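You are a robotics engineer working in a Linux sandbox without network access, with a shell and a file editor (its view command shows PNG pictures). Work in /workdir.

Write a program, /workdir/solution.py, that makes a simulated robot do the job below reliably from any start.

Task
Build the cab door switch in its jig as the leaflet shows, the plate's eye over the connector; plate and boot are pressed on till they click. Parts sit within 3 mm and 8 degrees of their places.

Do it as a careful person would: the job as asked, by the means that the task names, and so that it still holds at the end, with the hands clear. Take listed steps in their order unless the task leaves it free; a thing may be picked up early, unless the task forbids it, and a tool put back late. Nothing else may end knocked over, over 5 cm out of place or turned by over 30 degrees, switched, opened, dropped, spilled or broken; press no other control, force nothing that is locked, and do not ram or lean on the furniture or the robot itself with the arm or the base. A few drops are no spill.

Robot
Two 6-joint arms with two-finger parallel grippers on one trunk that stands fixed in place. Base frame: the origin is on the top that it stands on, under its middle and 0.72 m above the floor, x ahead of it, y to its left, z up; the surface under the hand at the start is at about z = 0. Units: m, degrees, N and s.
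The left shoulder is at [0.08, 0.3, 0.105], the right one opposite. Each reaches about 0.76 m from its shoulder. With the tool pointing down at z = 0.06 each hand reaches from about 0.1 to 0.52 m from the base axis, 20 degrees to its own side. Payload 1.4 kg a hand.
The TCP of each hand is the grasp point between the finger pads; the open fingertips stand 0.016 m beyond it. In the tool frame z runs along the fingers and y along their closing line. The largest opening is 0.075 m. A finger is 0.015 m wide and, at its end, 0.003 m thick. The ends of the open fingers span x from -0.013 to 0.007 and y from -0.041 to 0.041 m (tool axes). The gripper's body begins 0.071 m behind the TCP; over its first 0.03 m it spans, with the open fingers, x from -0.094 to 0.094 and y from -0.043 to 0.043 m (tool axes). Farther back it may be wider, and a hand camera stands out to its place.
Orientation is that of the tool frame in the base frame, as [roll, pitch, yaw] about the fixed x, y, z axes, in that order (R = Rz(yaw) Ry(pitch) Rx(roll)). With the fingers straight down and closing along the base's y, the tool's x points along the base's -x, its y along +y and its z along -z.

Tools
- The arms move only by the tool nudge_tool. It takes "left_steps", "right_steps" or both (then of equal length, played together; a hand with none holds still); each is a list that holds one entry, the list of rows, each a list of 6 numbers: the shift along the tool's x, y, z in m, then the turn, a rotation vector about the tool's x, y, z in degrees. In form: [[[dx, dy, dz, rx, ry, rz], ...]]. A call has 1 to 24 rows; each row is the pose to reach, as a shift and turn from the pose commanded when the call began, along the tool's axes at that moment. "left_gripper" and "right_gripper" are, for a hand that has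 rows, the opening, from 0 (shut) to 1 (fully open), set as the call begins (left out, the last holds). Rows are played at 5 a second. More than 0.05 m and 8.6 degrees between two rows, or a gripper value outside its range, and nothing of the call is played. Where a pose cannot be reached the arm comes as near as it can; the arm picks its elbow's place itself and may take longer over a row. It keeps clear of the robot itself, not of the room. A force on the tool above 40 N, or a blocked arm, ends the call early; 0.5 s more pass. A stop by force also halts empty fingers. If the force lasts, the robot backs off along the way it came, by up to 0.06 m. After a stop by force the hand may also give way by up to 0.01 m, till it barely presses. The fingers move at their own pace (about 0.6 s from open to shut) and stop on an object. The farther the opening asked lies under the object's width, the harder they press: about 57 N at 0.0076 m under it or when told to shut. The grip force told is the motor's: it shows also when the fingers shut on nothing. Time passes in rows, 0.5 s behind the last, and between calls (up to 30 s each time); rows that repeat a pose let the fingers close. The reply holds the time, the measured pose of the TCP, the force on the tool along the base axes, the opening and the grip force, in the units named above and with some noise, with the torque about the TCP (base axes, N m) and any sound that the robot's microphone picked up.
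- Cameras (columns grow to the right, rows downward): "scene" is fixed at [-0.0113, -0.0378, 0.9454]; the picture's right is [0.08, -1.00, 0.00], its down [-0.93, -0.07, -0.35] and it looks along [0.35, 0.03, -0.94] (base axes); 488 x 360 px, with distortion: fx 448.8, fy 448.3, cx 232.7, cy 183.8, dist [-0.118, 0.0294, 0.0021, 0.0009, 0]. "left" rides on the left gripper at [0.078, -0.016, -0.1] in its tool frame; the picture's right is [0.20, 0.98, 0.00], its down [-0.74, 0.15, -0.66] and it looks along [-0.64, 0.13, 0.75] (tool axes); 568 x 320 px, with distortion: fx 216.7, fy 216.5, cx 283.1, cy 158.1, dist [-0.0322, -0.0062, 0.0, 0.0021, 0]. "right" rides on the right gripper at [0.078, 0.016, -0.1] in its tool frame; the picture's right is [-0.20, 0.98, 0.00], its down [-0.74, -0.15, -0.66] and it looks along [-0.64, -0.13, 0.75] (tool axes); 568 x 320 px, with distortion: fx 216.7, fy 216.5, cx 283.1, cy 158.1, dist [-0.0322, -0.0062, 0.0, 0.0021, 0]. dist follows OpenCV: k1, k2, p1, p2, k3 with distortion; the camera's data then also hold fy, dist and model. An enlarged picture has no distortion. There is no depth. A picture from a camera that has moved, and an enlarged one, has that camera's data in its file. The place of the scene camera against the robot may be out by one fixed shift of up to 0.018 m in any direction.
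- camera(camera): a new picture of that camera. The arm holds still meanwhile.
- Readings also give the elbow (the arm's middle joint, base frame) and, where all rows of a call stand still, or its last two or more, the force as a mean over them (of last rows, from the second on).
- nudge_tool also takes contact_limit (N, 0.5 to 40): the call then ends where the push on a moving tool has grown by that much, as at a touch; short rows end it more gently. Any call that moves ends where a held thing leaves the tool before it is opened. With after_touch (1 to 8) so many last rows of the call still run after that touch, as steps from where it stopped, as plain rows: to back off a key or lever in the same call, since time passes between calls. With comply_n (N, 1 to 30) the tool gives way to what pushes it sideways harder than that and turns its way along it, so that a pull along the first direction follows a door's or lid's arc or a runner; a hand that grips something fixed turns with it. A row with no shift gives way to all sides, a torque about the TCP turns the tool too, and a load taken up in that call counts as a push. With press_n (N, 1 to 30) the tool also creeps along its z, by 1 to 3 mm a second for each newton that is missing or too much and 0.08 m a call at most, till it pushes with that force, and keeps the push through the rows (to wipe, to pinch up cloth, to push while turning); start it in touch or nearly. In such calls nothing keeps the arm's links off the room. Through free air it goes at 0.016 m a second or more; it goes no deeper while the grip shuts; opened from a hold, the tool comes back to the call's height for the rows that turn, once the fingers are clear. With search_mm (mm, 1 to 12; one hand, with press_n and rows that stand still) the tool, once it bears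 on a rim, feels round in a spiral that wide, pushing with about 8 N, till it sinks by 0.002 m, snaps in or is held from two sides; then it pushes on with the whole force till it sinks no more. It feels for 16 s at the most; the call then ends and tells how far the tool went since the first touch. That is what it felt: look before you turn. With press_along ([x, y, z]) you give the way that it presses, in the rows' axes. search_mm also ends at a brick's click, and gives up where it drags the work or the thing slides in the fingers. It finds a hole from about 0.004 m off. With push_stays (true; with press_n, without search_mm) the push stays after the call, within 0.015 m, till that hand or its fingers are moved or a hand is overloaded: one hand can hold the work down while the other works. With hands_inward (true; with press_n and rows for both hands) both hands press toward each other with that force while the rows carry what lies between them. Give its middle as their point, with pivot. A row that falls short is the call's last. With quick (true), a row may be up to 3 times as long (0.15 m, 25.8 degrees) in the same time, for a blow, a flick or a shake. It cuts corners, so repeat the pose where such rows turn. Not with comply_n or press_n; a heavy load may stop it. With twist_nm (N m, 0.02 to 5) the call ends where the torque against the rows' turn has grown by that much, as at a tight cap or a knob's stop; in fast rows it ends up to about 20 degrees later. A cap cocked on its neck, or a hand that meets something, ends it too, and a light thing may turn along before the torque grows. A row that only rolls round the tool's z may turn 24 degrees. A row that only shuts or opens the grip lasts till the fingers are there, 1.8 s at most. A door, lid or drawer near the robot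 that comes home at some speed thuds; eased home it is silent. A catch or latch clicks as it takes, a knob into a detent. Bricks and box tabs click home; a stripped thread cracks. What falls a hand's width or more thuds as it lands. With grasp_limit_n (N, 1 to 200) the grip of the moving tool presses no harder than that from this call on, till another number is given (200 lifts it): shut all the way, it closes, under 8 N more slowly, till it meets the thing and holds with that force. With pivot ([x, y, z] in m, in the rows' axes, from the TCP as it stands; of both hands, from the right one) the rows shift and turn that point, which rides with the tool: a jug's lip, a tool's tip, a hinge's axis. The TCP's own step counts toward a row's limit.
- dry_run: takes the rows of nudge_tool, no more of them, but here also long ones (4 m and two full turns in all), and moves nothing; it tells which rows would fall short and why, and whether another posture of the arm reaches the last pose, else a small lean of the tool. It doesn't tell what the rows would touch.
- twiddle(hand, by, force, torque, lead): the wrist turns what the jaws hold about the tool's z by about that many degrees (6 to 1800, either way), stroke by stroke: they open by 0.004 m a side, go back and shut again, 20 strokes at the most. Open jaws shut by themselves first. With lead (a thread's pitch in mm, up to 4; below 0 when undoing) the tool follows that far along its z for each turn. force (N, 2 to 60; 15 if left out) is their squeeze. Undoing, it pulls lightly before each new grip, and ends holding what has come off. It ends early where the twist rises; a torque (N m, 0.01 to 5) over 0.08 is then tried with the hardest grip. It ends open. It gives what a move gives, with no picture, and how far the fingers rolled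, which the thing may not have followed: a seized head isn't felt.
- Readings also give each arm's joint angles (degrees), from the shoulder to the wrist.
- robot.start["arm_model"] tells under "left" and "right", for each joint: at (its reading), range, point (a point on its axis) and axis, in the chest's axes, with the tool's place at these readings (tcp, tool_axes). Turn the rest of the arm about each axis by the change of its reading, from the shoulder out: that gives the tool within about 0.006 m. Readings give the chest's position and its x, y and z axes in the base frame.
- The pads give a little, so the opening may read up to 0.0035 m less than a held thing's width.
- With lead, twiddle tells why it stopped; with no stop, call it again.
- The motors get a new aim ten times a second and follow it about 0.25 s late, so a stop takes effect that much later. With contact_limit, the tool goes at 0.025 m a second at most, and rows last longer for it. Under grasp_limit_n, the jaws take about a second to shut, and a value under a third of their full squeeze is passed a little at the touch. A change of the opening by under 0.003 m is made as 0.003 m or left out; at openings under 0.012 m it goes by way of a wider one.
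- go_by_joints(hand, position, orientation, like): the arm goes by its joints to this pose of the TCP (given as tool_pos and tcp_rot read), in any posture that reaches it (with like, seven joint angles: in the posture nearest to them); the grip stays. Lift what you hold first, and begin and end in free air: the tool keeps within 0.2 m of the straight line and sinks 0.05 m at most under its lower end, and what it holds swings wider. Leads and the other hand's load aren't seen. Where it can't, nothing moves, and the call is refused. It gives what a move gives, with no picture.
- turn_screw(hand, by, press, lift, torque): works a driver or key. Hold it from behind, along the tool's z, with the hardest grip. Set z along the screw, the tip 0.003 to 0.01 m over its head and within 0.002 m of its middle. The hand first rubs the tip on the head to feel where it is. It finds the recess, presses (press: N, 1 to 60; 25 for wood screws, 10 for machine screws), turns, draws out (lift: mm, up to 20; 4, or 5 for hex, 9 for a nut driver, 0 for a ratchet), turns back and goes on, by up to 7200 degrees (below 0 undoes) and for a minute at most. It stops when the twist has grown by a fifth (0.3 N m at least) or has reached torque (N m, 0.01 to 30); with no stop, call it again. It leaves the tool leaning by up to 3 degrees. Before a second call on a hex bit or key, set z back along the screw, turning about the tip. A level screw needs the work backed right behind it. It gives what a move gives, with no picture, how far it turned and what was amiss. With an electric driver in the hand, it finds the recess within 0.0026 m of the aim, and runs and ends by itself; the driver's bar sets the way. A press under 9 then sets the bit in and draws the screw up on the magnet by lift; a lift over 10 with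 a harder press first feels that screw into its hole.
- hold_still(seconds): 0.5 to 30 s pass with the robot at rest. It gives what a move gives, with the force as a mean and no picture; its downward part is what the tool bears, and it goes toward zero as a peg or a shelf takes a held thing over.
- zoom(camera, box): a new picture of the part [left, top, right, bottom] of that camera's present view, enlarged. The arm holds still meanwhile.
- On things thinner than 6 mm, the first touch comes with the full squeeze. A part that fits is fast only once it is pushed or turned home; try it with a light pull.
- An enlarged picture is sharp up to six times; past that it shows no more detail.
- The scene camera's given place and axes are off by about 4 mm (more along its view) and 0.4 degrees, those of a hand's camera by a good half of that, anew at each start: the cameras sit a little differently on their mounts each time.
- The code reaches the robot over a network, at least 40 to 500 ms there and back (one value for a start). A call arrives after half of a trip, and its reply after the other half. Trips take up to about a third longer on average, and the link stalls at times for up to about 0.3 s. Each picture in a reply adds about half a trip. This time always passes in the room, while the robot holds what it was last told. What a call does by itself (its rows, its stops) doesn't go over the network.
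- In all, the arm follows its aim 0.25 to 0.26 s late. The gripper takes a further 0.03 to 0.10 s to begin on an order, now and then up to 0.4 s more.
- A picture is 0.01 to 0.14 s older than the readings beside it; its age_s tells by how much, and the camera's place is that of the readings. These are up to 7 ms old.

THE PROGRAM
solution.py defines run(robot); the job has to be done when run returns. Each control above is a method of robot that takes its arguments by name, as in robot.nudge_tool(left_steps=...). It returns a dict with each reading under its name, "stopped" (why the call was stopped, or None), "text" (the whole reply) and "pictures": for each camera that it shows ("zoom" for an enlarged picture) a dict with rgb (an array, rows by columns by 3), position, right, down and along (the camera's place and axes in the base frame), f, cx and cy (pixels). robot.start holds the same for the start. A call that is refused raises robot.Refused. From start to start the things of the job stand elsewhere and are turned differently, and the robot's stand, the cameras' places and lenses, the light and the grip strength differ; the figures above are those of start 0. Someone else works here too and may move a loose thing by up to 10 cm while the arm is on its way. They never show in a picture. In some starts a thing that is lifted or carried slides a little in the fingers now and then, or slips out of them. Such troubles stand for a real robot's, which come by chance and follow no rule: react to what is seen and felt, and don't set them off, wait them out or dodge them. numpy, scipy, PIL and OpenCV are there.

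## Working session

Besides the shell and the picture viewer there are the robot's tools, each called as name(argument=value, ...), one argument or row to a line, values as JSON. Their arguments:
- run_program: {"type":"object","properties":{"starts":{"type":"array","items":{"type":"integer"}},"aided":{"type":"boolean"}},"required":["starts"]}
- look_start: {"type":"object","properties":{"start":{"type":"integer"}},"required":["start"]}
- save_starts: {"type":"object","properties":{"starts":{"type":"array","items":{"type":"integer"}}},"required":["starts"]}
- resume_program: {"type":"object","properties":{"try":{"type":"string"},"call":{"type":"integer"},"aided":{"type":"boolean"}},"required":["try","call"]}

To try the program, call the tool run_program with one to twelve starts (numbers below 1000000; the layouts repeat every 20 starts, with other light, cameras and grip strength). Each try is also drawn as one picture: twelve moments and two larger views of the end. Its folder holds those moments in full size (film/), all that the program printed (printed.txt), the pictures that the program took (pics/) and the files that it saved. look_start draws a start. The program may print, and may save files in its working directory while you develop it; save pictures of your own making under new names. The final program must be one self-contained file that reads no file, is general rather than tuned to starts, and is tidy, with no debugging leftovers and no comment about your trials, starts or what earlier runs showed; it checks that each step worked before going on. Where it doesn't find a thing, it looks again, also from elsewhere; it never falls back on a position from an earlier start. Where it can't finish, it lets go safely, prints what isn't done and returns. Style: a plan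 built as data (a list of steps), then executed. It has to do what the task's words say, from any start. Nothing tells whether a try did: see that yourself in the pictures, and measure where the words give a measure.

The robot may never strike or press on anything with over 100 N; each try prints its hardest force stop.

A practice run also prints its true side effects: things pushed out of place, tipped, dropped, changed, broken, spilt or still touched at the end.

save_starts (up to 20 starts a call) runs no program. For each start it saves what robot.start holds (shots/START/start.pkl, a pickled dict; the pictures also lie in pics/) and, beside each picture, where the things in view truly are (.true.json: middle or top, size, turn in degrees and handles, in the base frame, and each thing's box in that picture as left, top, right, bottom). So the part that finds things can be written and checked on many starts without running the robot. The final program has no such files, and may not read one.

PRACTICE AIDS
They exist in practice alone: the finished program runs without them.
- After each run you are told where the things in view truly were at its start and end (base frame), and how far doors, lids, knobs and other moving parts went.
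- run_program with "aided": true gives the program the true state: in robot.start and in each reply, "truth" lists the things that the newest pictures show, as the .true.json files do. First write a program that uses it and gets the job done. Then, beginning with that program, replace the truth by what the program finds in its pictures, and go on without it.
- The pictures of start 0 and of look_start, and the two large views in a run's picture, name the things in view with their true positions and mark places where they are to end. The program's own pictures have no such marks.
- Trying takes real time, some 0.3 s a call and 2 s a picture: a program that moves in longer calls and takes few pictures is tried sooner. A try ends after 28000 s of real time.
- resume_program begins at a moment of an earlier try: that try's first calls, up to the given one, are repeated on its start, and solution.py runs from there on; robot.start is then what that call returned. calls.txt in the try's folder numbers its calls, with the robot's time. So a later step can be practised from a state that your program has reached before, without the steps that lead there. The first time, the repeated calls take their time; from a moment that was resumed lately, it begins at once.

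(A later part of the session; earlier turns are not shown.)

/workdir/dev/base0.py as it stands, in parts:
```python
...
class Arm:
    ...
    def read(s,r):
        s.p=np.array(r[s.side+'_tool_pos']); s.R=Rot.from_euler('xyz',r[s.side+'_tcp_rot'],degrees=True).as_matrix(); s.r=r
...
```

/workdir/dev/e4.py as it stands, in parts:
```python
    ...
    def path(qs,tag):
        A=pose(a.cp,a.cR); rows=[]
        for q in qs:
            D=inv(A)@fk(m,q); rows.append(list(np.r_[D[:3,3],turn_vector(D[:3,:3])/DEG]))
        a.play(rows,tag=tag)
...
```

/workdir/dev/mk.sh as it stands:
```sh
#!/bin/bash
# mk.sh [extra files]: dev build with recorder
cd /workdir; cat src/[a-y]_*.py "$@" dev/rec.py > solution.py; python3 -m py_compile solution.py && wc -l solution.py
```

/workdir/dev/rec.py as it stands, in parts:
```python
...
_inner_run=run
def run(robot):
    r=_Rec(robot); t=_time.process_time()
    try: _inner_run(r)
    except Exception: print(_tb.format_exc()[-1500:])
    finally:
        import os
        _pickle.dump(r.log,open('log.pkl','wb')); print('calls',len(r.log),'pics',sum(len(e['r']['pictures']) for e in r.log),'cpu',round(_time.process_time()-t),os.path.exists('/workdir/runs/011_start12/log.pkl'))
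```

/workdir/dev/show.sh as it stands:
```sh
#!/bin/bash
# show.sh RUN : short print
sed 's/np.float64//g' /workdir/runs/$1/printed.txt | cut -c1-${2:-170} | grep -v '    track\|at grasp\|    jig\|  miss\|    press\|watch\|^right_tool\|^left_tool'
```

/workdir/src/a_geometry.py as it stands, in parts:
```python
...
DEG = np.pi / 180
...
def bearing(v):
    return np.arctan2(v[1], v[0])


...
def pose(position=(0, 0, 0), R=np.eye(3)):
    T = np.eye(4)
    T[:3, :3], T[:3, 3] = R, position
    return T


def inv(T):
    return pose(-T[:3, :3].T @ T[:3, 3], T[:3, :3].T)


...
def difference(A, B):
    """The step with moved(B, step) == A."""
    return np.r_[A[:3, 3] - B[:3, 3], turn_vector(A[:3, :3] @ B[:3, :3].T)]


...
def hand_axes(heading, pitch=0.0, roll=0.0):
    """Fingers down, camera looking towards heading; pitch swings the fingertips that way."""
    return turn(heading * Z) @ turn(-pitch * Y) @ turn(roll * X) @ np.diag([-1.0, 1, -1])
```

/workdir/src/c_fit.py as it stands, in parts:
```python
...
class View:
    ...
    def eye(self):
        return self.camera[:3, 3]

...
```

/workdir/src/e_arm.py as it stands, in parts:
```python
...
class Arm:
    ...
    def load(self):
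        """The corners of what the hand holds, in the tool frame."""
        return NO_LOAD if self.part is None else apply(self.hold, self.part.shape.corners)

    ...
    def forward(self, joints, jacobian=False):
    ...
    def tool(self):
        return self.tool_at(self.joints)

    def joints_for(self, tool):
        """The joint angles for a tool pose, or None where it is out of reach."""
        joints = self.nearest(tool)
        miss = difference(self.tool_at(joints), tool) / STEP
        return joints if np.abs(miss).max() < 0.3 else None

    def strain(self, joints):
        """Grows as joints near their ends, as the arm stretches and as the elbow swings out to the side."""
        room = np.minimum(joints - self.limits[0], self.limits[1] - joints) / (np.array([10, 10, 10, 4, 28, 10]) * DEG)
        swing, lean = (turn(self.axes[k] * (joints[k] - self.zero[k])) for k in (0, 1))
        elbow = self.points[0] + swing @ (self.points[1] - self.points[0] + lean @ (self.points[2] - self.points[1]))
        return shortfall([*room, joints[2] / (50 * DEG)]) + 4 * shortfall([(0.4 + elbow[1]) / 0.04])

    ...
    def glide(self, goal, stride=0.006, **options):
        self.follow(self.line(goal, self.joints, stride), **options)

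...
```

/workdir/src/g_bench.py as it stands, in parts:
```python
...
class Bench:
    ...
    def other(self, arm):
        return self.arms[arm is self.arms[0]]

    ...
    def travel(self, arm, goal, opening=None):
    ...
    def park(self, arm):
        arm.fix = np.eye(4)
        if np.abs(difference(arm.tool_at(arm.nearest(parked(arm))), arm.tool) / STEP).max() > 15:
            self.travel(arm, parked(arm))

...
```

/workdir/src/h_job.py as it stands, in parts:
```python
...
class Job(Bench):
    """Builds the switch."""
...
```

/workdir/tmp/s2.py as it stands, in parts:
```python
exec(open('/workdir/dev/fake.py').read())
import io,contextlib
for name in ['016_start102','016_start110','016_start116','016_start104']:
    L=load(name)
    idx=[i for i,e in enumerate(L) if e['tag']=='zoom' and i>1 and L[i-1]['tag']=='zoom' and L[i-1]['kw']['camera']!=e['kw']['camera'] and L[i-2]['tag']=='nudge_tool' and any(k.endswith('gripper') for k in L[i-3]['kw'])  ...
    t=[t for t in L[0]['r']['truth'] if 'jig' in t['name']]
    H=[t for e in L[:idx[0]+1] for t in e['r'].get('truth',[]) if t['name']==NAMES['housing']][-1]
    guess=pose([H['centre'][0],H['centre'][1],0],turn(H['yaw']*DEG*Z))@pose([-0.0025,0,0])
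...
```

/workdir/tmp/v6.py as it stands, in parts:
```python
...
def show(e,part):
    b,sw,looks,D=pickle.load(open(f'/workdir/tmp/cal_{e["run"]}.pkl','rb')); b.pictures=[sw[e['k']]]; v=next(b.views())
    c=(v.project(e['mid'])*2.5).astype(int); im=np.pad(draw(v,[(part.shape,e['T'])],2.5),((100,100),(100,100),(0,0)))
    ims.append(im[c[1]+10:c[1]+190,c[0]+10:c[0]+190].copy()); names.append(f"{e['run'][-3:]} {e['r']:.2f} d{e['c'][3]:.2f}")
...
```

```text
truly, at the end (base frame, m): brown switch housing middle [0.218, 0.012, 0.03], turned -90.0 degrees; white plunger middle [0.217, 0.02, 0.052], turned 134.0 degrees; steel switch plate middle [0.106, 0.011, 0.006], turned -147.0 degrees; black rubber boot middle [0.233, -0.105, 0.011], turned -44.0 degrees; boot tip middle [0.278, 0.33, 0.018], slid to 0.0 (shut 0.0, open 0.004); grey switch cover middle [0.182, 0.323, 0.008], turned -10.0 degrees; grey switch cover middle [0.292, 0.331, 0.008], turned 6.0 degrees; boot tip middle [0.288, 0.26, 0.018], slid to 0.0 (shut 0.0, open 0.004); grey switch cover middle [0.191, 0.258, 0.008], turned 11.0 degrees; grey switch cover middle [0.301, 0.256, 0.008], turned -16.0 degrees; red thumb screw middle [0.318, 0.44, 0.024], turned -90.0 degrees; red thumb screw middle [0.318, 0.48, 0.024], turned -90.0 degrees; screw holder middle [0.318, 0.5, 0.008], turned -90.0 degrees; red thumb screw middle [0.318, 0.52, 0.024], turned -90.0 degrees; small kit board middle [0.238, 0.145, 0.011], turned -90.0 degrees; leaflet middle [0.406, -0.102, 0.133], turned -90.0 degrees
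truly, parts that move: boot tip slides from 0 (shut) to 4 (open) mm: 0 at the start, 0 to 0 on the way, 0 at the end
eet the robot's body; short by 0.016 m and 0.0 degrees)
right_tool_pos: [0.2263, -0.335, 0.
   !! left None row 3 (row 3: the arm would meet the robot's body; short by 0.006 m and 0.0 degrees)
right_tool_pos: [0.2263, -0.335, 0.
  the left hand was held up on its way
  examine plate [(0.76, [111.0, 22.0, 12.0], 11, -147), (0.65, [110.0, 22.0, 11.0], 169, -146)]
   !! left None row 5 (row 5: the arm would meet the robot's body; short by 0.016 m and 0.0 degrees)
right_tool_pos: [0.2263, -0.335, 0.
   !! left None row 3 (row 3: the arm would meet the robot's body; short by 0.004 m and 0.0 degrees)
right_tool_pos: [0.2263, -0.335, 0.
  the left hand was held up on its way
  examine plate [(0.78, [111.0, 22.0, 12.0], 11, -147), (0.68, [110.0, 22.0, 11.0], 169, -147)]
   !! left None row 5 (row 5: the arm would meet the robot's body; short by 0.017 m and 0.0 degrees)
right_tool_pos: [0.2262, -0.335, 0.
   !! left None row 3 (row 3: the arm would meet the robot's body; short by 0.004 m and 0.0 degrees)
right_tool_pos: [0.2262, -0.335, 0.
  the left hand was held up on its way
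  examine plate [(0.78, [111.0, 22.0, 12.0], 11, -147), (0.67, [110.0, 22.0, 11.0], 169, -146)]
   !! left None row 5 (row 5: the arm would meet the robot's body; short by 0.015 m and 0.0 degrees)
right_tool_pos: [0.2262, -0.335, 0.
   !! left None row 3 (row 3: the arm would meet the robot's body; short by 0.005 m and 0.0 degrees)
right_tool_pos: [0.2262, -0.335, 0.
  the left hand was held up on its way
  examine plate [(0.77, [111.0, 22.0, 12.0], 11, -147), (0.69, [110.0, 22.0, 12.0], 169, -147)]
   !! left None row 5 (row 5: the arm would meet the robot's body; short by 0.018 m and 0.0 degrees)
right_tool_pos: [0.2262, -0.335, 0.
   !! left None row 4 (row 4: the arm would meet the robot's body; short by 0.022 m and 0.0 degrees)
right_tool_pos: [0.2262, -0.335, 0.
  the left hand was held up on its way
  examine plate [(0.75, [111.0, 23.0, 13.0], 11, -147), (0.66, [109.0, 22.0, 11.0], 169, -146)]
   !! left None row 5 (row 5: the arm would meet the robot's body; short by 0.018 m and 0.0 degrees)
right_tool_pos: [0.2259, -0.3351, 0
   !! left None row 4 (row 4: the arm would meet the robot's body; short by 0.023 m and 0.0 degrees)
right_tool_pos: [0.2259, -0.335, 0.
  the left hand was held up on its way
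Not done: put the plate on, its eye over the connector; press the plate till it clicks; put the boot on; press the boot till it clicks; take the hands away.
calls 175 pics 69 cpu 75 True

start 135: the program ran to its end; ended at 888 s after 459 calls; force stops 0; side effects: none; picture: runs/017_start135/film.png
truly, at the start (base frame, m): brown switch housing middle [0.227, 0.099, 0.018], turned -75.0 degrees; coil spring middle [0.207, 0.04, 0.013], turned 28.0 degrees; white plunger middle [0.402, 0.021, 0.015], turned -163.0 degrees; steel switch plate middle [0.406, -0.046, 0.006], turned 94.0 degrees; black rubber boot middle [0.302, -0.092, 0.011], turned 58.0 degrees; boot tip middle [0.388, 0.26, 0.018], slid to 0.0 (shut 0.0, open 0.004); boot tip middle [0.378, 0.33, 0.018], slid to 0.0 (shut 0.0, open 0.004); grey switch cover middle [0.401, 0.256, 0.008], turned -16.0 degrees; grey switch cover middle [0.392, 0.331, 0.008], turned 6.0 degrees; grey switch cover middle [0.291, 0.258, 0.008], turned 11.0 degrees; grey switch cover middle [0.282, 0.323, 0.008], turned -10.0 degrees; boot tip middle [0.268, 0.325, 0.018], slid to 0.0 (shut 0.0, open 0.004); red thumb screw middle [0.418, 0.44, 0.024], turned -90.0 degrees; small kit board middle [0.338, 0.145, 0.011], turned -90.0 degrees; red thumb screw middle [0.418, 0.48, 0.024], turned -90.0 degrees; screw holder middle [0.418, 0.5, 0.008], turned -90.0 degrees
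truly, at the end (base frame, m): brown switch housing middle [0.318, 0.012, 0.03], turned -90.0 degrees; white plunger middle [0.317, 0.019, 0.052], turned 165.0 degrees; steel switch plate middle [0.317, 0.002, 0.047], turned -91.0 degrees; black rubber boot middle [0.318, 0.02, 0.061], turned 93.0 degrees; boot tip middle [0.268, 0.325, 0.018], slid to 0.0 (shut 0.0, open 0.004); grey switch cover middle [0.282, 0.323, 0.008], turned -10.0 degrees; boot tip middle [0.278, 0.255, 0.018], slid to 0.0 (shut 0.0, open 0.004); grey switch cover middle [0.291, 0.258, 0.008], turned 11.0 degrees; boot tip middle [0.378, 0.33, 0.018], slid to 0.0 (shut 0.0, open 0.004); grey switch cover middle [0.392, 0.331, 0.008], turned 6.0 degrees; boot tip middle [0.388, 0.26, 0.018], slid to 0.0 (shut 0.0, open 0.004); grey switch cover middle [0.401, 0.256, 0.008], turned -16.0 degrees; red thumb screw middle [0.418, 0.44, 0.024], turned -90.0 degrees; small kit board middle [0.338, 0.145, 0.011], turned -90.0 degrees; red thumb screw middle [0.418, 0.48, 0.024], turned -90.0 degrees; screw holder middle [0.418, 0.5, 0.008], turned -90.0 degrees
truly, parts that move: boot tip slides from 0 (shut) to 4 (open) mm: 0 at the start, 0 to 0 on the way, 0 at the end
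  -0.1 -23.7  -0.2  -0.1  -0. ] [ 0.  -0.4  0.5]
    track 0.91 [-0.  -0.1  0.2 -0.  -0.1  0.1]
  at grasp [ -0.7  -0.4 -14.2   0.3   0.1  -0. ] [ 0.1 -0.4  0.5]
    track 0.92 [-0.  -0.1  0.   0.   0.1 -0.2]
  at grasp [-0.4  1.2  0.2 -0.1  0.1 -0. ] [ 1.1 -0.2 -0.4]
  opening 21.4 5.6
  watch 0.79 [203. 225. 173.] 1.09
    jig right 0.76 336 [ 0.5  0.5  0.1  0.2 -0.1 -0. ]
    jig left 0.61 351 [-0.6 -0.3 -3.2  0.3  0.4  0.2]
  fit boot 0.47 136 [0.47, 0.0] [ 0.3 -2.   2.6 -3.1  1.5  0. ]
  miss [ 0.3  2.1 -0.   5.1 -3.   0. ] gap 18.1 True
  miss [-0.4  0.9 -0.   0.3  0.  -0. ] gap 6.7 False
  miss [ 2.   1.7 -0.  -0.1 -0.4 -0. ] gap 7.6 False
  miss [-0.5 -0.8 -0.  -0.1  0.   0. ] gap 10.4 False
    jig right 0.78 327 [ 0.1  0.7 -0.1 -0.   0.2 -0. ]
    jig left 0.61 357 [ 0.7 -0.3  0.1 -0.  -0.1 -0. ]
  fit boot 0.77 147 [0.77, 0.0] [-0.5  1.4 -0.1  3.9 -3.1  0. ]
  miss [ 0.2 -1.5 -0.  -4.1  3.3 -0. ] gap 10.4 True
  miss [ 0.6  0.2 -0.   0.1 -0.   0. ] gap 8.2 False
    jig right 0.75 340 [-0.9 -1.2 -0.3  0.2 -0.5  0.1]
    jig left 0.59 353 [ 0.2 -0.4 -0.1 -0.  -0.  -0. ]
  fit boot 0.74 144 [0.74, 0.0] [ 0.1  0.1  0.1  0.3 -0.6 -0. ]
  miss [-0.9 -1.3 -0.   0.   0.1  0. ] gap 8.6 True
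  miss [-0.7 -0.  -0.  -0.1  0.1  0. ] gap 8.8 False
    jig right 0.75 331 [ 0.3  0.6 -0.2  0.1  0.  -0. ]
    jig left 0.6 353 [ 0.2  0.1  0.2 -0.  -0.   0. ]
  fit boot 0.74 145 [0.74, 0.0] [ 0.   0.  -0.  -0.  -0.1 -0. ]
  miss [-0.4  0.4 -0.   0.1  0.3  0. ] gap 9.0 True
  dipped [ 0.1 -0.2 -2.8 -0.5 -0.1 -0. ] [-0.1  0.   0.5]
  lowered [ 0.9 -0.   0.5 -0.4  0.3  0.1] [0.8 1.1 1.6]
    jig right 0.69 325 [ 0.1 -2.1  1.2  0.1  0.4 -0.1]
    jig left 0.55 354 [ 0.5  0.2  0.5 -0.  -0.1  0. ]
  fit boot 0.62 308 [0.59, 0.56] [-0.8  0.2  3.3 -1.2  1.  -0. ]
sits boot [-0.8  0.2  3.3 -1.2  1.  -0. ] False
press the boot till it clicks 862.6 842.3
    jig right 0.76 350 [ 0.2  0.6 -0.1  0.1  0.   0.1]
  touch [-0.5  0.7  4.7  0.3 -0.3 -0. ] [ 0.3 -0.9  0.5]
    press 4.0 [2.6 0.4 5.1] [-0.1  0.2 -0.6] False
    press 8.0 [-0.1 -0.9  6.3] [-0.   0.  -1.8] False
    press 12.0 [-0.1 -0.7  9.2] [-0.  -0.  -2.8] False
    press 16.0 [-1.  -0.2 13.4] [ 0.   0.5 -4.3] True
    jig right 0.72 320 [-1.4 -1.4  0.9  0.3  0.3  0.1]
    jig left 0.56 357 [ 0.5  0.   0.5 -0.  -0.1  0. ]
  fit boot 0.61 310 [0.54, 0.51] [-0.8  0.   2.  -1.1  0.7 -0. ]
sits boot [-0.8  0.   2.  -1.1  0.7 -0. ] True
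take the hands away 876.7 842.3
The switch is built.
calls 460 pics 170 cpu 126 True

start 139: the program ran to its end; ended at 776 s after 332 calls; force stops 0; side effects: none; picture: runs/017_start139/film.png
truly, at the start (base frame, m): brown switch housing middle [0.301, 0.081, 0.018], turned 7.0 degrees; coil spring middle [0.397, 0.099, 0.023], turned 20.0 degrees; white plunger middle [0.391, -0.045, 0.015], turned 87.0 degrees; steel switch plate middle [0.283, 0.151, 0.006], turned -136.0 degrees; black rubber boot middle [0.31, -0.154, 0.011], turned -70.0 degrees; boot tip middle [0.378, 0.28, 0.018], slid to 0.0 (shut 0.0, open 0.004); grey switch cover middle [0.392, 0.281, 0.008], turned 6.0 degrees; red thumb screw middle [0.418, 0.39, 0.024], turned -90.0 degrees; boot tip middle [0.325, 0.198, 0.018], slid to 0.0 (shut 0.0, open 0.004); grey switch cover middle [0.339, 0.196, 0.008], turned -9.0 degrees; red thumb screw middle [0.418, 0.43, 0.024], turned -90.0 degrees; grey switch cover middle [0.282, 0.273, 0.008], turned -10.0 degrees; screw holder middle [0.418, 0.45, 0.008], turned -90.0 degrees; red thumb screw middle [0.418, 0.47, 0.024], turned -90.0 degrees; grey switch cover middle [0.23, 0.185, 0.008], turned 18.0 degrees; boot tip middle [0.216, 0.18, 0.018], slid to 0.0 (shut 0.0, open 0.004)
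truly, at the end (base frame, m): brown switch housing middle [0.318, -0.038, 0.03], turned -90.0 degrees; coil spring middle [0.397, 0.099, 0.023], turned 20.0 degrees; white plunger middle [0.391, -0.045, 0.015], turned 87.0 degrees; steel switch plate middle [0.283, 0.151, 0.006], turned -136.0 degrees; black rubber boot middle [0.31, -0.154, 0.011], turned -70.0 degrees; grey switch cover middle [0.282, 0.273, 0.008], turned -10.0 degrees; boot tip middle [0.216, 0.18, 0.018], slid to 0.0 (shut 0.0, open 0.004); grey switch cover middle [0.23, 0.185, 0.008], turned 18.0 degrees; boot tip middle [0.378, 0.28, 0.018], slid to 0.0 (shut 0.0, open 0.004); boot tip middle [0.325, 0.198, 0.018], slid to 0.0 (shut 0.0, open 0.004); grey switch cover middle [0.392, 0.281, 0.008], turned 6.0 degrees; grey switch cover middle [0.339, 0.196, 0.008], turned -9.0 degrees; red thumb screw middle [0.418, 0.39, 0.024], turned -90.0 degrees; red thumb screw middle [0.418, 0.43, 0.024], turned -90.0 degrees; red thumb screw middle [0.418, 0.47, 0.024], turned -90.0 degrees; screw holder middle [0.418, 0.45, 0.008], turned -90.0 degrees
truly, parts that move: boot tip slides from 0 (shut) to 4 (open) mm: 0 at the start, 0 to 0 on the way, 0 at the end
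0.1  0.   0.   0.1]
    spring 0.0 0.0
    spring nan 0.0
sits spring None False
  candidates spring [(0.4, [301.0, -59.0, 10.0], 89), (0.21, [321.0, -147.0, -0.0], 0)]
  candidates spring [(0.35, [315.0, -163.0, 10.0], 89), (0.15, [330.0, -167.0, 8.0], 90)]
  candidates spring []
  candidates spring [(0.46, [438.0, 94.0, 9.0], 91), (0.28, [301.0, 18.0, -0.0], 2)]
  candidates spring [(0.35, [430.0, 85.0, 8.0], 90), (0.24, [255.0, 194.0, -0.0], 2)]
  candidates spring [(0.16, [275.0, 351.0, -1.0], 3)]
  candidates spring [(0.4, [301.0, -59.0, 10.0], 89), (0.35, [315.0, -163.0, 10.0], 89)]
  candidates spring [(-0.04, [424.0, 116.0, -0.0], 2)]
  candidates spring [(0.21, [320.0, -165.0, 5.0], 89), (0.16, [322.0, -154.0, 1.0], 2)]
  candidates spring [(0.31, [306.0, -89.0, 6.0], 91), (0.11, [324.0, -157.0, -0.0], 1)]
  candidates spring []
  candidates spring [(-0.04, [304.0, -46.0, 7.0], 90)]
  candidates spring [(0.65, [295.0, 22.0, 7.0], 90), (0.0, [306.0, -3.0, 7.0], 90)]
  examine spring []
  the spring is not where it was seen
  candidates spring [(0.46, [413.0, 100.0, 9.0], 89), (0.11, [305.0, -55.0, 7.0], 90)]
  candidates spring [(0.34, [430.0, 84.0, 7.0], 90), (0.28, [255.0, 194.0, 1.0], 2)]
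  candidates spring [(0.39, [280.0, 350.0, -1.0], 1), (0.15, [251.0, 199.0, 0.0], 0)]
  candidates spring [(0.29, [302.0, -59.0, 10.0], 89), (0.24, [322.0, -147.0, -0.0], 0)]
  candidates spring [(0.34, [323.0, -156.0, -0.0], 2), (0.33, [305.0, -89.0, 7.0], 90)]
  candidates spring []
  candidates spring [(0.34, [323.0, -156.0, -0.0], 2), (0.33, [315.0, -164.0, 10.0], 89)]
  candidates spring [(-0.03, [305.0, -47.0, 7.0], 90)]
  candidates spring [(-0.2, [296.0, 22.0, 7.0], 90), (-0.2, [306.0, -2.0, 7.0], 90)]
  candidates spring [(0.12, [426.0, 81.0, 7.0], 90), (-0.06, [414.0, 95.0, 2.0], 1)]
  candidates spring [(0.42, [288.0, 168.0, 7.0], 91), (0.4, [289.0, 275.0, -1.0], 2)]
  candidates spring [(0.29, [425.0, 117.0, -1.0], 0)]
  candidates spring [(0.38, [304.0, -89.0, -1.0], 2), (0.16, [321.0, -159.0, 0.0], 0)]
  candidates spring [(0.15, [324.0, -157.0, -1.0], 0)]
  candidates spring []
  candidates spring [(0.26, [323.0, -156.0, -0.0], 2), (0.26, [315.0, -164.0, 10.0], 89)]
  the spring is nowhere to be seen
Not done: put the spring into the bore; put the plunger on the spring; put the plate on, its eye over the connector; press the plate till it clicks; put the boot on; press the boot till it clicks; take the hands away.
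calls 333 pics 160 cpu 114 True
```

```bash
cd /workdir; python3 - <<'E'
s=open('dev/rec.py').read()
s=s.replace('''    try: _inner_run(r)
    except Exception: print(_tb.format_exc()[-1500:])
''','''    import io,contextlib
    buf=io.StringIO()
    try:
        with contextlib.redirect_stdout(buf): _inner_run(r)
    except Exception: print(_tb.format_exc()[-700:])
''').replace("        import os\n","        open('debug.txt','w').write(buf.getvalue()); ls=buf.getvalue().split('\\n'); print('troubles',sum(l.startswith('  the ') or l.startswith('  no ') for l in ls),ls[-2][:60])\n").replace(",os.path.exists('/workdir/runs/011_start12/log.pkl')","")
open('dev/rec.py','w').write(s)
open('dev/show.sh','w').write('''#!/bin/bash
f=/workdir/runs/$1/debug.txt; [ -f $f ] || f=/workdir/runs/$1/printed.txt
sed 's/np.float64//g' $f | cut -c1-${2:-170} | grep -v '    track\\|at grasp\\|    jig\\|  miss\\|    press\\|^right_\\|^left_\\|^right joints\\|^left joints\\|    spring'
''')
open('dev/brief.sh','w').write('''#!/bin/bash
bash /workdir/dev/show.sh $1 ${2:-130} | grep -v '  fit\\|examine\\|lowered\\|dipped\\|candidates\\|  opening\\|watch\\|touch'
''')
E
bash dev/show.sh 017_start127 | sed -n '/put the plate on/,$p' | head -14; grep -n "" <(bash dev/show.sh 017_start127 | grep -B3 -A3 "sits plunger"); bash dev/show.sh 017_start133 | sed -n '/put the housing/,$p' | grep -v "  fit\|examine" | head -40
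```

```text
put the plate on, its eye over the connector 335.5 352.5
  examine plate [(0.46, [105.0, 224.0, 13.0], 15, -90), (0.32, [163.0, 239.0, 11.0], 165, -149)]
   !! left None row 2 (row 2: the arm would meet the robot's body; short by 0.009 m and 0.0 degrees)
   !! left None row 2 (row 2: the arm would meet the robot's body; short by 0.017 m and 1.0 degrees)
  the left hand was held up on its way
   !! right None row 23 (row 23: the arm would meet the other arm; short by 0.017 m and 1.0 degrees)
   !! right None row 1 (row 1: the arm would meet the other arm; short by 0.015 m and 0.0 degrees)
  the right hand was held up on its way
   !! right None row 1 (row 1: the arm would meet the other arm; short by 0.014 m and 0.0 degrees)
   !! right None row 1 (row 1: the arm would meet the other arm; short by 0.016 m and 0.0 degrees)
  the right hand was held up on its way
   !! right None row 1 (row 1: the arm would meet the other arm; short by 0.014 m and 0.0 degrees)
   !! right None row 1 (row 1: the arm would meet the other arm; short by 0.015 m and 0.0 degrees)
  the right hand was held up on its way
1:  dipped [-1.6  1.8 -4.7  1.6  1.3 -0. ] [0.8 0.1 0. ]
2:  lowered [ 0.8  0.8  0.7  0.2 -0.2  0. ] [ 0.6 -1.6  0.9]
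3:  fit plunger 0.67 109 [0.49, 0.49] [ 0.1 -0.2 -1.6  0.9  0.8  0. ]
4:sits plunger [ 0.1 -0.2 -1.6  0.9  0.8  0. ] False
5:put the plate on, its eye over the connector 335.5 352.5
6:  examine plate [(0.46, [105.0, 224.0, 13.0], 15, -90), (0.32, [163.0, 239.0, 11.0], 165, -149)]
7:   !! left None row 2 (row 2: the arm would meet the robot's body; short by 0.009 m and 0.0 degrees)
put the housing into the pocket 67.8 86.5
grasp housing left 0.26 [180. -81.  45.] tilt 0 head -146
  opening 27.4 32.8
  watch 0.72 [ 228. -134.  156.] 1.07
  dipped [-1.2  0.2 -5.7  0.5  0.7 -0. ] [-0.7 -0.5 -0.4]
  lowered [ 0.6 -0.2  2.7 -0.3 -0.3  0.1] [ 0.  -1.4 -0.6]
  lowered [-0.1 -0.4  0.6 -0.1 -0.1 -0.1] [0.2 0.2 1.2]
sits housing [-0.3 -0.5  0.5 -0.4 -0.   0.4] False
put the spring into the bore 166.0 181.8
grasp spring left 0.09 [269. -12.  33.] tilt 0 head -60
  opening 13.1 12.1
  watch 0.78 [ 187. -173.  173.] 1.09
  dipped [-1.   1.5 -5.8  2.2  0.7 -0. ] [-1.   0.6  0.6]
  lowered [ 0.4 -1.4  1.  -0.4 -0.2  0. ] [ 0.1 -1.   0.9]
sits spring [0. 0. 0. 0. 0. 0.] False
put the plunger on the spring 219.3 231.0
grasp plunger right 0.05 [ 223. -131.   36.] tilt 0 head 45
  opening 10.8 10.1
  watch 2.36 [ 71. 132. 140.] 0.86
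   !! left None row 8 (row 8: the arm would meet the other arm; short by 0.013 m and 2.0 degrees)
   !! left None row 2 (row 2: the arm would meet the other arm; short by 0.012 m and 2.0 degrees)
  the left hand was held up on its way
set down plunger 3.07 [265. -75.   0.] 60 0 from 0 pitch 0
grasp plunger right 0.07 [265. -75.  37.] tilt 0 head 45
  opening 11.0 11.2
  watch 2.42 [ 71. 132. 140.] 0.85
   !! left None row 7 (row 7: the arm would meet the other arm; short by 0.003 m and 1.0 degrees)
   !! left None row 2 (row 2: the arm would meet the other arm; short by 0.011 m and 2.0 degrees)
  the left hand was held up on its way
set down plunger 3.07 [265. -75.   0.] 60 0 from 0 pitch 1
grasp plunger right 0.07 [267. -74.  35.] tilt 0 head 45
  opening 10.8 12.0
  watch 2.39 [ 71. 132. 140.] 0.86
   !! left None row 8 (row 8: the arm would meet the other arm; short by 0.014 m and 3.0 degrees)
   !! left None row 2 (row 2: the arm would meet the other arm; short by 0.012 m and 2.0 degrees)
  the left hand was held up on its way
set down plunger 3.07 [265. -75.   0.] 60 0 from 0 pitch 1
grasp plunger right 0.07 [265. -75.  37.] tilt 0 head 45
  opening 10.8 16.2
  watch 2.24 [ 71. 132. 140.] 0.87
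```

```bash
cd /workdir; python3 - <<'E'
import pickle,numpy as np
np.set_printoptions(suppress=True,linewidth=200)
for n in ('017_start127','017_start133','017_start134'):
    L=pickle.load(open(f'/workdir/runs/{n}/log.pkl','rb')); k=0
    for i,e in enumerate(L):
        t=e['r'].get('text','')
        if 'would meet' in t and k<3:
            k+=1; r=e['r']
            print(n,i,t[:t.find('\n')][:200])
            for s in ('left','right'): print('   ',s,r[s+'_tool_pos'],r[s+'_tcp_rot'],r[s+'_joint angles'],r[s+'_elbow'])
print(L[0]['r']['arm_model']['left'])
E
```

```text
017_start127 145 clock: 284.1
    left [0.1967, 0.2728, 0.1384] [172.6, 5.8, 173.8] [17.7, -23.8, 0.0, 119.8, 79.7, 98.4, 11.5] [-0.022, 0.326, 0.347]
    right [0.2035, 0.0935, 0.0917] [179.5, 4.9, -119.4] [69.2, 40.4, 0.0, 56.9, 77.9, 90.3, 8.5] [0.128, -0.1219, 0.3061]
017_start127 146 clock: 285.2
    left [0.1953, 0.2718, 0.138] [172.6, 5.7, 173.6] [18.1, -23.9, 0.0, 119.9, 79.8, 98.4, 11.8] [-0.023, 0.3272, 0.346]
    right [0.2034, 0.0935, 0.0917] [179.5, 4.9, -119.4] [69.2, 40.4, 0.0, 56.9, 77.9, 90.3, 8.5] [0.1279, -0.1212, 0.306]
017_start127 147 clock: 286.1
    left [0.1953, 0.2718, 0.138] [172.6, 5.7, 173.6] [18.1, -23.9, 0.0, 119.9, 79.8, 98.4, 11.8] [-0.023, 0.3272, 0.346]
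    right [0.2035, 0.0932, 0.0916] [179.5, 4.8, -119.4] [69.1, 40.4, 0.0, 56.9, 77.9, 90.3, 8.5] [0.1279, -0.1221, 0.3061]
017_start133 118 clock: 266.1
    left [0.1803, 0.2758, 0.135] [170.9, 3.8, 177.2] [18.9, -24.9, 0.0, 121.6, 82.3, 99.8, 16.3] [-0.026, 0.33, 0.344]
    right [0.2119, 0.0736, 0.097] [179.8, 1.3, -122.7] [66.8, 40.3, 0.0, 56.3, 82.1, 90.0, 9.5] [0.1348, -0.1252, 0.3068]
017_start133 119 clock: 267.3
    left [0.1804, 0.2758, 0.1349] [170.9, 3.8, 177.2] [18.9, -24.9, 0.0, 121.6, 82.2, 99.8, 16.3] [-0.026, 0.33, 0.344]
    right [0.2119, 0.0736, 0.0969] [179.8, 1.3, -122.7] [66.8, 40.3, 0.0, 56.3, 82.1, 90.0, 9.5] [0.135, -0.125, 0.306]
017_start133 141 clock: 311.8
    left [0.182, 0.2781, 0.1344] [170.7, 3.0, 177.3] [17.9, -24.0, 0.0, 121.3, 82.3, 99.7, 15.5] [-0.0229, 0.3268, 0.3459]
    right [0.2108, 0.0728, 0.0961] [180.0, 0.8, -122.3] [67.0, 40.7, 0.0, 55.8, 82.7, 90.1, 9.4] [0.1349, -0.123, 0.3049]
017_start134 135 clock: 288.1
    left [0.1052, -0.0083, 0.109] [179.5, 2.0, 33.9] [87.7, 12.0, 0.0, 94.7, 71.9, 88.6, -58.3] [0.0631, 0.225, 0.3628]
    right [0.2269, -0.3354, 0.1359] [179.5, 2.1, 177.8] [-10.5, -14.5, 0.0, 114.4, 78.1, 89.2, -8.3] [0.0151, -0.2919, 0.361]
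017_start134 136 clock: 289.5
    left [0.1014, -0.0038, 0.1249] [179.4, 2.1, 33.9] [88.4, 10.7, 0.0, 92.5, 75.1, 88.5, -57.7] [0.0621, 0.2311, 0.3639]
    right [0.2268, -0.3354, 0.1358] [179.5, 2.1, 177.8] [-10.5, -14.5, 0.0, 114.4, 78.1, 89.2, -8.3] [0.0151, -0.2919, 0.361]
017_start134 139 clock: 297.1
    left [0.1058, -0.0088, 0.1087] [179.2, 2.3, 33.9] [87.6, 11.7, 0.0, 95.0, 71.3, 88.4, -58.4] [0.063, 0.227, 0.3639]
    right [0.2265, -0.3352, 0.1358] [179.5, 2.0, 177.8] [-10.5, -14.5, 0.0, 114.5, 78.1, 89.2, -8.3] [0.0151, -0.2919, 0.361]
{'at': [11.88, 25.06, 0.0, 74.53, 81.11, 89.7, 11.88], 'range': [[-148.0, 173.0], [-88.0, 118.0], [0.0, 0.0], [2.0, 175.0], [-88.0, 88.0], [2.0, 178.0], [-118.0, 118.0]], 'point': [[0.06, 0.3, -0.0409], [0.0796, 0.2959, 0.0], [0.0796, 0.2959, 0.0], [0.189, 0.2728, 0.2392], [0.4352, 0.221, 0.2575], [0.473, 0.2131, 0.183], [0.4339, 0.2212, 0.1482]], 'axis': [[0.0, 0.0, -1.0], [0.2059, 0.9786, 0.0], [0.0, 0.0, 0.0], [0.2059, 0.9786, 0.0], [0.2059, 0.9786, 0.0], [0.9785, -0.2059, -0.0123], [0.0131, 0.0025, 0.9999]], 'slides': [False, False, False, False, False, False, False], 'tcp': [0.3881, 0.2208, 0.0178], 'tool_axes': [[-0.9999, 0.0, 0.0131], [0.0, 1.0, -0.0025], [-0.0131, -0.0025, -0.9999]]}
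```

```bash
cd /workdir; cat > tmp/x_dry.py <<'E'

def run(robot):
    import pickle
    job = Job(robot); rng=np.random.default_rng(int(abs(robot.start['left_tool_pos'][0]*1e4+robot.start['right_tool_pos'][1]*1e6)))
    out=[]
    for arm in job.arms:
        arm.glide(pose([0.24, *arm.tool[1:3, 3]], arm.tool[:3, :3]), 0.028)
    for rnd in range(6):
        a=job.arms[rnd%2]; b=job.other(a)
        try:
            job.park(a); job.park(b)
            if rnd<5:
                for _ in range(50):
                    T=pose([rng.uniform(0.17,0.31),rng.uniform(-0.1,0.1),rng.uniform(0.12,0.15)],hand_axes(-b.sign*rng.uniform(0,130)*DEG,rng.uniform(-10,30)*DEG))
                    q=b.joints_for(T)
                    if q is not None and b.strain(q)<0.2: break
                job.travel(b,T)
        except Exception as e: print(e)
        for k in range(90):
            rows=[];qs=[]; q=a.joints; back=inv(a.forward(a.aim))
            for leg in range(2):
                for _ in range(50):
                    zone=rng.integers(3)
                    p=[rng.uniform(0.08,0.34),rng.uniform(-0.15,0.3)*a.sign,rng.uniform(0.02,0.17)] if zone else [rng.uniform(0.05,0.2),rng.uniform(0,0.4)*a.sign,rng.uniform(0.02,0.17)]
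                    T=pose(p,hand_axes(bearing(np.array(p)-a.base)+rng.uniform(-110,110)*DEG,rng.choice([0,0,rng.uniform(-30,50)])*DEG))
                    g=a.joints_for(T)
                    if g is not None and a.strain(g)<1.5: break
                else: continue
                qs+=list(np.linspace(q,g,13)[1:]); q=g
            rows=[(difference(back@a.forward(x),np.eye(4))/np.repeat([1,DEG],3)).tolist() for x in qs]
            try: r=robot.dry_run(**{a.side+'_steps':[rows]})
            except robot.Refused as e: print('refused',e); continue
            out.append((a.side,a.joints,b.joints,np.array(qs),r['text']))
    pickle.dump(out,open('dry.pkl','wb'))
    print(len(out))
E
bash dev/mk.sh tmp/x_dry.py
```

```text
1913 solution.py
```

run_program(
  starts=[0,7,12],
  aided=true,
)

```text
start 0: the program ran to its end; ended at 232 s after 558 calls; force stops 0; side effects: none; picture: runs/018_start0/film.png
truly, at the start (base frame, m): brown switch housing middle [0.293, -0.046, 0.018], turned -62.0 degrees; coil spring middle [0.441, 0.177, 0.013], turned -111.0 degrees; white plunger middle [0.44, 0.074, 0.015], turned -130.0 degrees; steel switch plate middle [0.186, -0.009, 0.006], turned -108.0 degrees; black rubber boot middle [0.169, -0.113, 0.011], turned -22.0 degrees; boot tip middle [0.388, 0.31, 0.018], slid to 0.0 (shut 0.0, open 0.004); grey switch cover middle [0.401, 0.306, 0.008], turned -16.0 degrees; boot tip middle [0.378, 0.38, 0.018], slid to 0.0 (shut 0.0, open 0.004); grey switch cover middle [0.392, 0.381, 0.008], turned 6.0 degrees; grey switch cover middle [0.291, 0.308, 0.008], turned 11.0 degrees; small kit board middle [0.338, 0.195, 0.011], turned -90.0 degrees; grey switch cover middle [0.282, 0.373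, 0.008], turned -10.0 degrees; red thumb screw middle [0.418, 0.49, 0.024], turned -90.0 degrees; red thumb screw middle [0.418, 0.53, 0.024], turned -90.0 degrees; screw holder middle [0.418, 0.55, 0.008], turned -90.0 degrees; red thumb screw middle [0.418, 0.57, 0.024], turned -90.0 degrees
truly, at the end (base frame, m): brown switch housing middle [0.293, -0.046, 0.018], turned -62.0 degrees; coil spring middle [0.441, 0.177, 0.013], turned -111.0 degrees; white plunger middle [0.44, 0.074, 0.015], turned -130.0 degrees; steel switch plate middle [0.186, -0.009, 0.006], turned -108.0 degrees; black rubber boot middle [0.169, -0.113, 0.011], turned -22.0 degrees; grey switch cover middle [0.282, 0.373, 0.008], turned -10.0 degrees; grey switch cover middle [0.291, 0.308, 0.008], turned 11.0 degrees; boot tip middle [0.378, 0.38, 0.018], slid to 0.0 (shut 0.0, open 0.004); boot tip middle [0.388, 0.31, 0.018], slid to 0.0 (shut 0.0, open 0.004); grey switch cover middle [0.392, 0.381, 0.008], turned 6.0 degrees; small kit board middle [0.338, 0.195, 0.011], turned -90.0 degrees; grey switch cover middle [0.401, 0.306, 0.008], turned -16.0 degrees; red thumb screw middle [0.418, 0.49, 0.024], turned -90.0 degrees; red thumb screw middle [0.418, 0.53, 0.024], turned -90.0 degrees; screw holder middle [0.418, 0.55, 0.008], turned -90.0 degrees; red thumb screw middle [0.418, 0.57, 0.024], turned -90.0 degrees
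truly, parts that move: boot tip slides from 0 (shut) to 4 (open) mm: 0 at the start, 0 to 0 on the way, 0 at the end
troubles 0 540
calls 559 pics 3 cpu 7

start 7: the program ran to its end; ended at 130 s after 560 calls; force stops 0; side effects: none; picture: runs/018_start7/film.png
truly, at the start (base frame, m): brown switch housing middle [0.351, -0.065, 0.018], turned 75.0 degrees; coil spring middle [0.295, 0.11, 0.013], turned -103.0 degrees; white plunger middle [0.17, -0.136, 0.015], turned 75.0 degrees; steel switch plate middle [0.122, 0.203, 0.015], turned -90.0 degrees; black rubber boot middle [0.084, -0.048, 0.011], turned -33.0 degrees; grey switch cover middle [0.301, 0.306, 0.008], turned -16.0 degrees; boot tip middle [0.288, 0.31, 0.018], slid to 0.0 (shut 0.0, open 0.004); boot tip middle [0.278, 0.38, 0.018], slid to 0.0 (shut 0.0, open 0.004); grey switch cover middle [0.292, 0.381, 0.008], turned 6.0 degrees; grey switch cover middle [0.191, 0.308, 0.008], turned 11.0 degrees; small kit board middle [0.168, 0.176, 0.011], turned -81.0 degrees; leaflet middle [0.501, -0.053, 0.133], turned -89.0 degrees; grey switch cover middle [0.182, 0.373, 0.008], turned -10.0 degrees; boot tip middle [0.168, 0.375, 0.018], slid to 0.0 (shut 0.0, open 0.004); red thumb screw middle [0.318, 0.49, 0.024], turned -90.0 degrees; red thumb screw middle [0.318, 0.53, 0.024], turned -90.0 degrees
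truly, at the end (base frame, m): brown switch housing middle [0.351, -0.065, 0.018], turned 75.0 degrees; coil spring middle [0.295, 0.11, 0.013], turned -103.0 degrees; white plunger middle [0.17, -0.136, 0.015], turned 75.0 degrees; steel switch plate middle [0.122, 0.203, 0.015], turned -90.0 degrees; black rubber boot middle [0.084, -0.048, 0.011], turned -33.0 degrees; grey switch cover middle [0.191, 0.308, 0.008], turned 11.0 degrees; boot tip middle [0.168, 0.375, 0.018], slid to 0.0 (shut 0.0, open 0.004); boot tip middle [0.288, 0.31, 0.018], slid to 0.0 (shut 0.0, open 0.004); boot tip middle [0.278, 0.38, 0.018], slid to 0.0 (shut 0.0, open 0.004); grey switch cover middle [0.182, 0.373, 0.008], turned -10.0 degrees; grey switch cover middle [0.301, 0.306, 0.008], turned -16.0 degrees; grey switch cover middle [0.292, 0.381, 0.008], turned 6.0 degrees; small kit board middle [0.168, 0.176, 0.011], turned -81.0 degrees; red thumb screw middle [0.318, 0.49, 0.024], turned -90.0 degrees; red thumb screw middle [0.318, 0.53, 0.024], turned -90.0 degrees; screw holder middle [0.318, 0.55, 0.008], turned -90.0 degrees
truly, parts that move: boot tip slides from 0 (shut) to 4 (open) mm: 0 at the start, 0 to 0 on the way, 0 at the end
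troubles 0 540
calls 561 pics 3 cpu 6

start 12: the program ran to its end; ended at 142 s after 556 calls; force stops 0; side effects: none; picture: runs/018_start12/film.png
truly, at the start (base frame, m): brown switch housing middle [0.197, -0.151, 0.018], turned 81.0 degrees; coil spring middle [0.3, -0.094, 0.013], turned -131.0 degrees; white plunger middle [0.309, 0.071, 0.015], turned 145.0 degrees; steel switch plate middle [0.282, -0.009, 0.009], turned 17.0 degrees; black rubber boot middle [0.208, -0.081, 0.011], turned 165.0 degrees; grey switch cover middle [0.301, 0.256, 0.008], turned -16.0 degrees; grey switch cover middle [0.292, 0.331, 0.008], turned 6.0 degrees; red thumb screw middle [0.318, 0.44, 0.024], turned -90.0 degrees; red thumb screw middle [0.318, 0.48, 0.024], turned -90.0 degrees; leaflet middle [0.487, 0.5, 0.133], turned -90.0 degrees; grey switch cover middle [0.191, 0.258, 0.008], turned 11.0 degrees; screw holder middle [0.318, 0.5, 0.008], turned -90.0 degrees; grey switch cover middle [0.182, 0.323, 0.008], turned -10.0 degrees; small kit board middle [0.238, 0.145, 0.011], turned -90.0 degrees; red thumb screw middle [0.318, 0.52, 0.024], turned -90.0 degrees; leaflet middle [0.482, -0.013, 0.133], turned -92.0 degrees
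truly, at the end (base frame, m): brown switch housing middle [0.197, -0.151, 0.018], turned 81.0 degrees; coil spring middle [0.3, -0.094, 0.013], turned -131.0 degrees; white plunger middle [0.309, 0.071, 0.015], turned 145.0 degrees; steel switch plate middle [0.282, -0.009, 0.009], turned 17.0 degrees; black rubber boot middle [0.208, -0.081, 0.011], turned 165.0 degrees; grey switch cover middle [0.182, 0.323, 0.008], turned -10.0 degrees; grey switch cover middle [0.292, 0.331, 0.008], turned 6.0 degrees; grey switch cover middle [0.191, 0.258, 0.008], turned 11.0 degrees; grey switch cover middle [0.301, 0.256, 0.008], turned -16.0 degrees; red thumb screw middle [0.318, 0.44, 0.024], turned -90.0 degrees; red thumb screw middle [0.318, 0.48, 0.024], turned -90.0 degrees; screw holder middle [0.318, 0.5, 0.008], turned -90.0 degrees; small kit board middle [0.238, 0.145, 0.011], turned -90.0 degrees; red thumb screw middle [0.318, 0.52, 0.024], turned -90.0 degrees; leaflet middle [0.487, 0.5, 0.133], turned -90.0 degrees; switch carrier middle [0.243, 0.7, 0.008], turned -90.0 degrees
troubles 0 540
calls 557 pics 3 cpu 6
```

```bash
cd /workdir; python3 - <<'E'
import pickle,re,collections
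O=pickle.load(open('runs/018_start7/dry.pkl','rb'))
for o in O[:5]: print(o[0],o[4][:900].replace('\n',' | '),'\n')
E
```

```text
right every row is in reach 

right right hand would fall short: row 10, 11, 12, 13, 14, 15, 16, 17, 18 (row 10: the arm would meet the other arm; short by 0.035 m and 4.0 degrees; another posture of the arm reaches the last pose) 

right right hand would fall short: row 11, 12, 13, 14, 23, 24 (row 11: the arm would meet the other arm; short by 0.007 m and 1.0 degrees; no clear posture reaches the last pose from here; it does with the tool turned by [-15.0, 3.0, 0.0] degrees about the base axes) 

right right hand would fall short: row 11, 12, 13, 14, 15, 16, 17, 18, 19, 20, 21, 22, 23, 24 (row 11: the arm would meet the other arm; short by 0.013 m and 1.0 degrees; no clear posture reaches the last pose from here; it does with the tool turned by [8.0, 29.0, 0.0] degrees about the base axes) 

right right hand would fall short: row 11, 12, 13 (row 11: the arm would meet the other arm; short by 0.013 m and 0.0 degrees; another posture of the arm reaches the last pose) 
```

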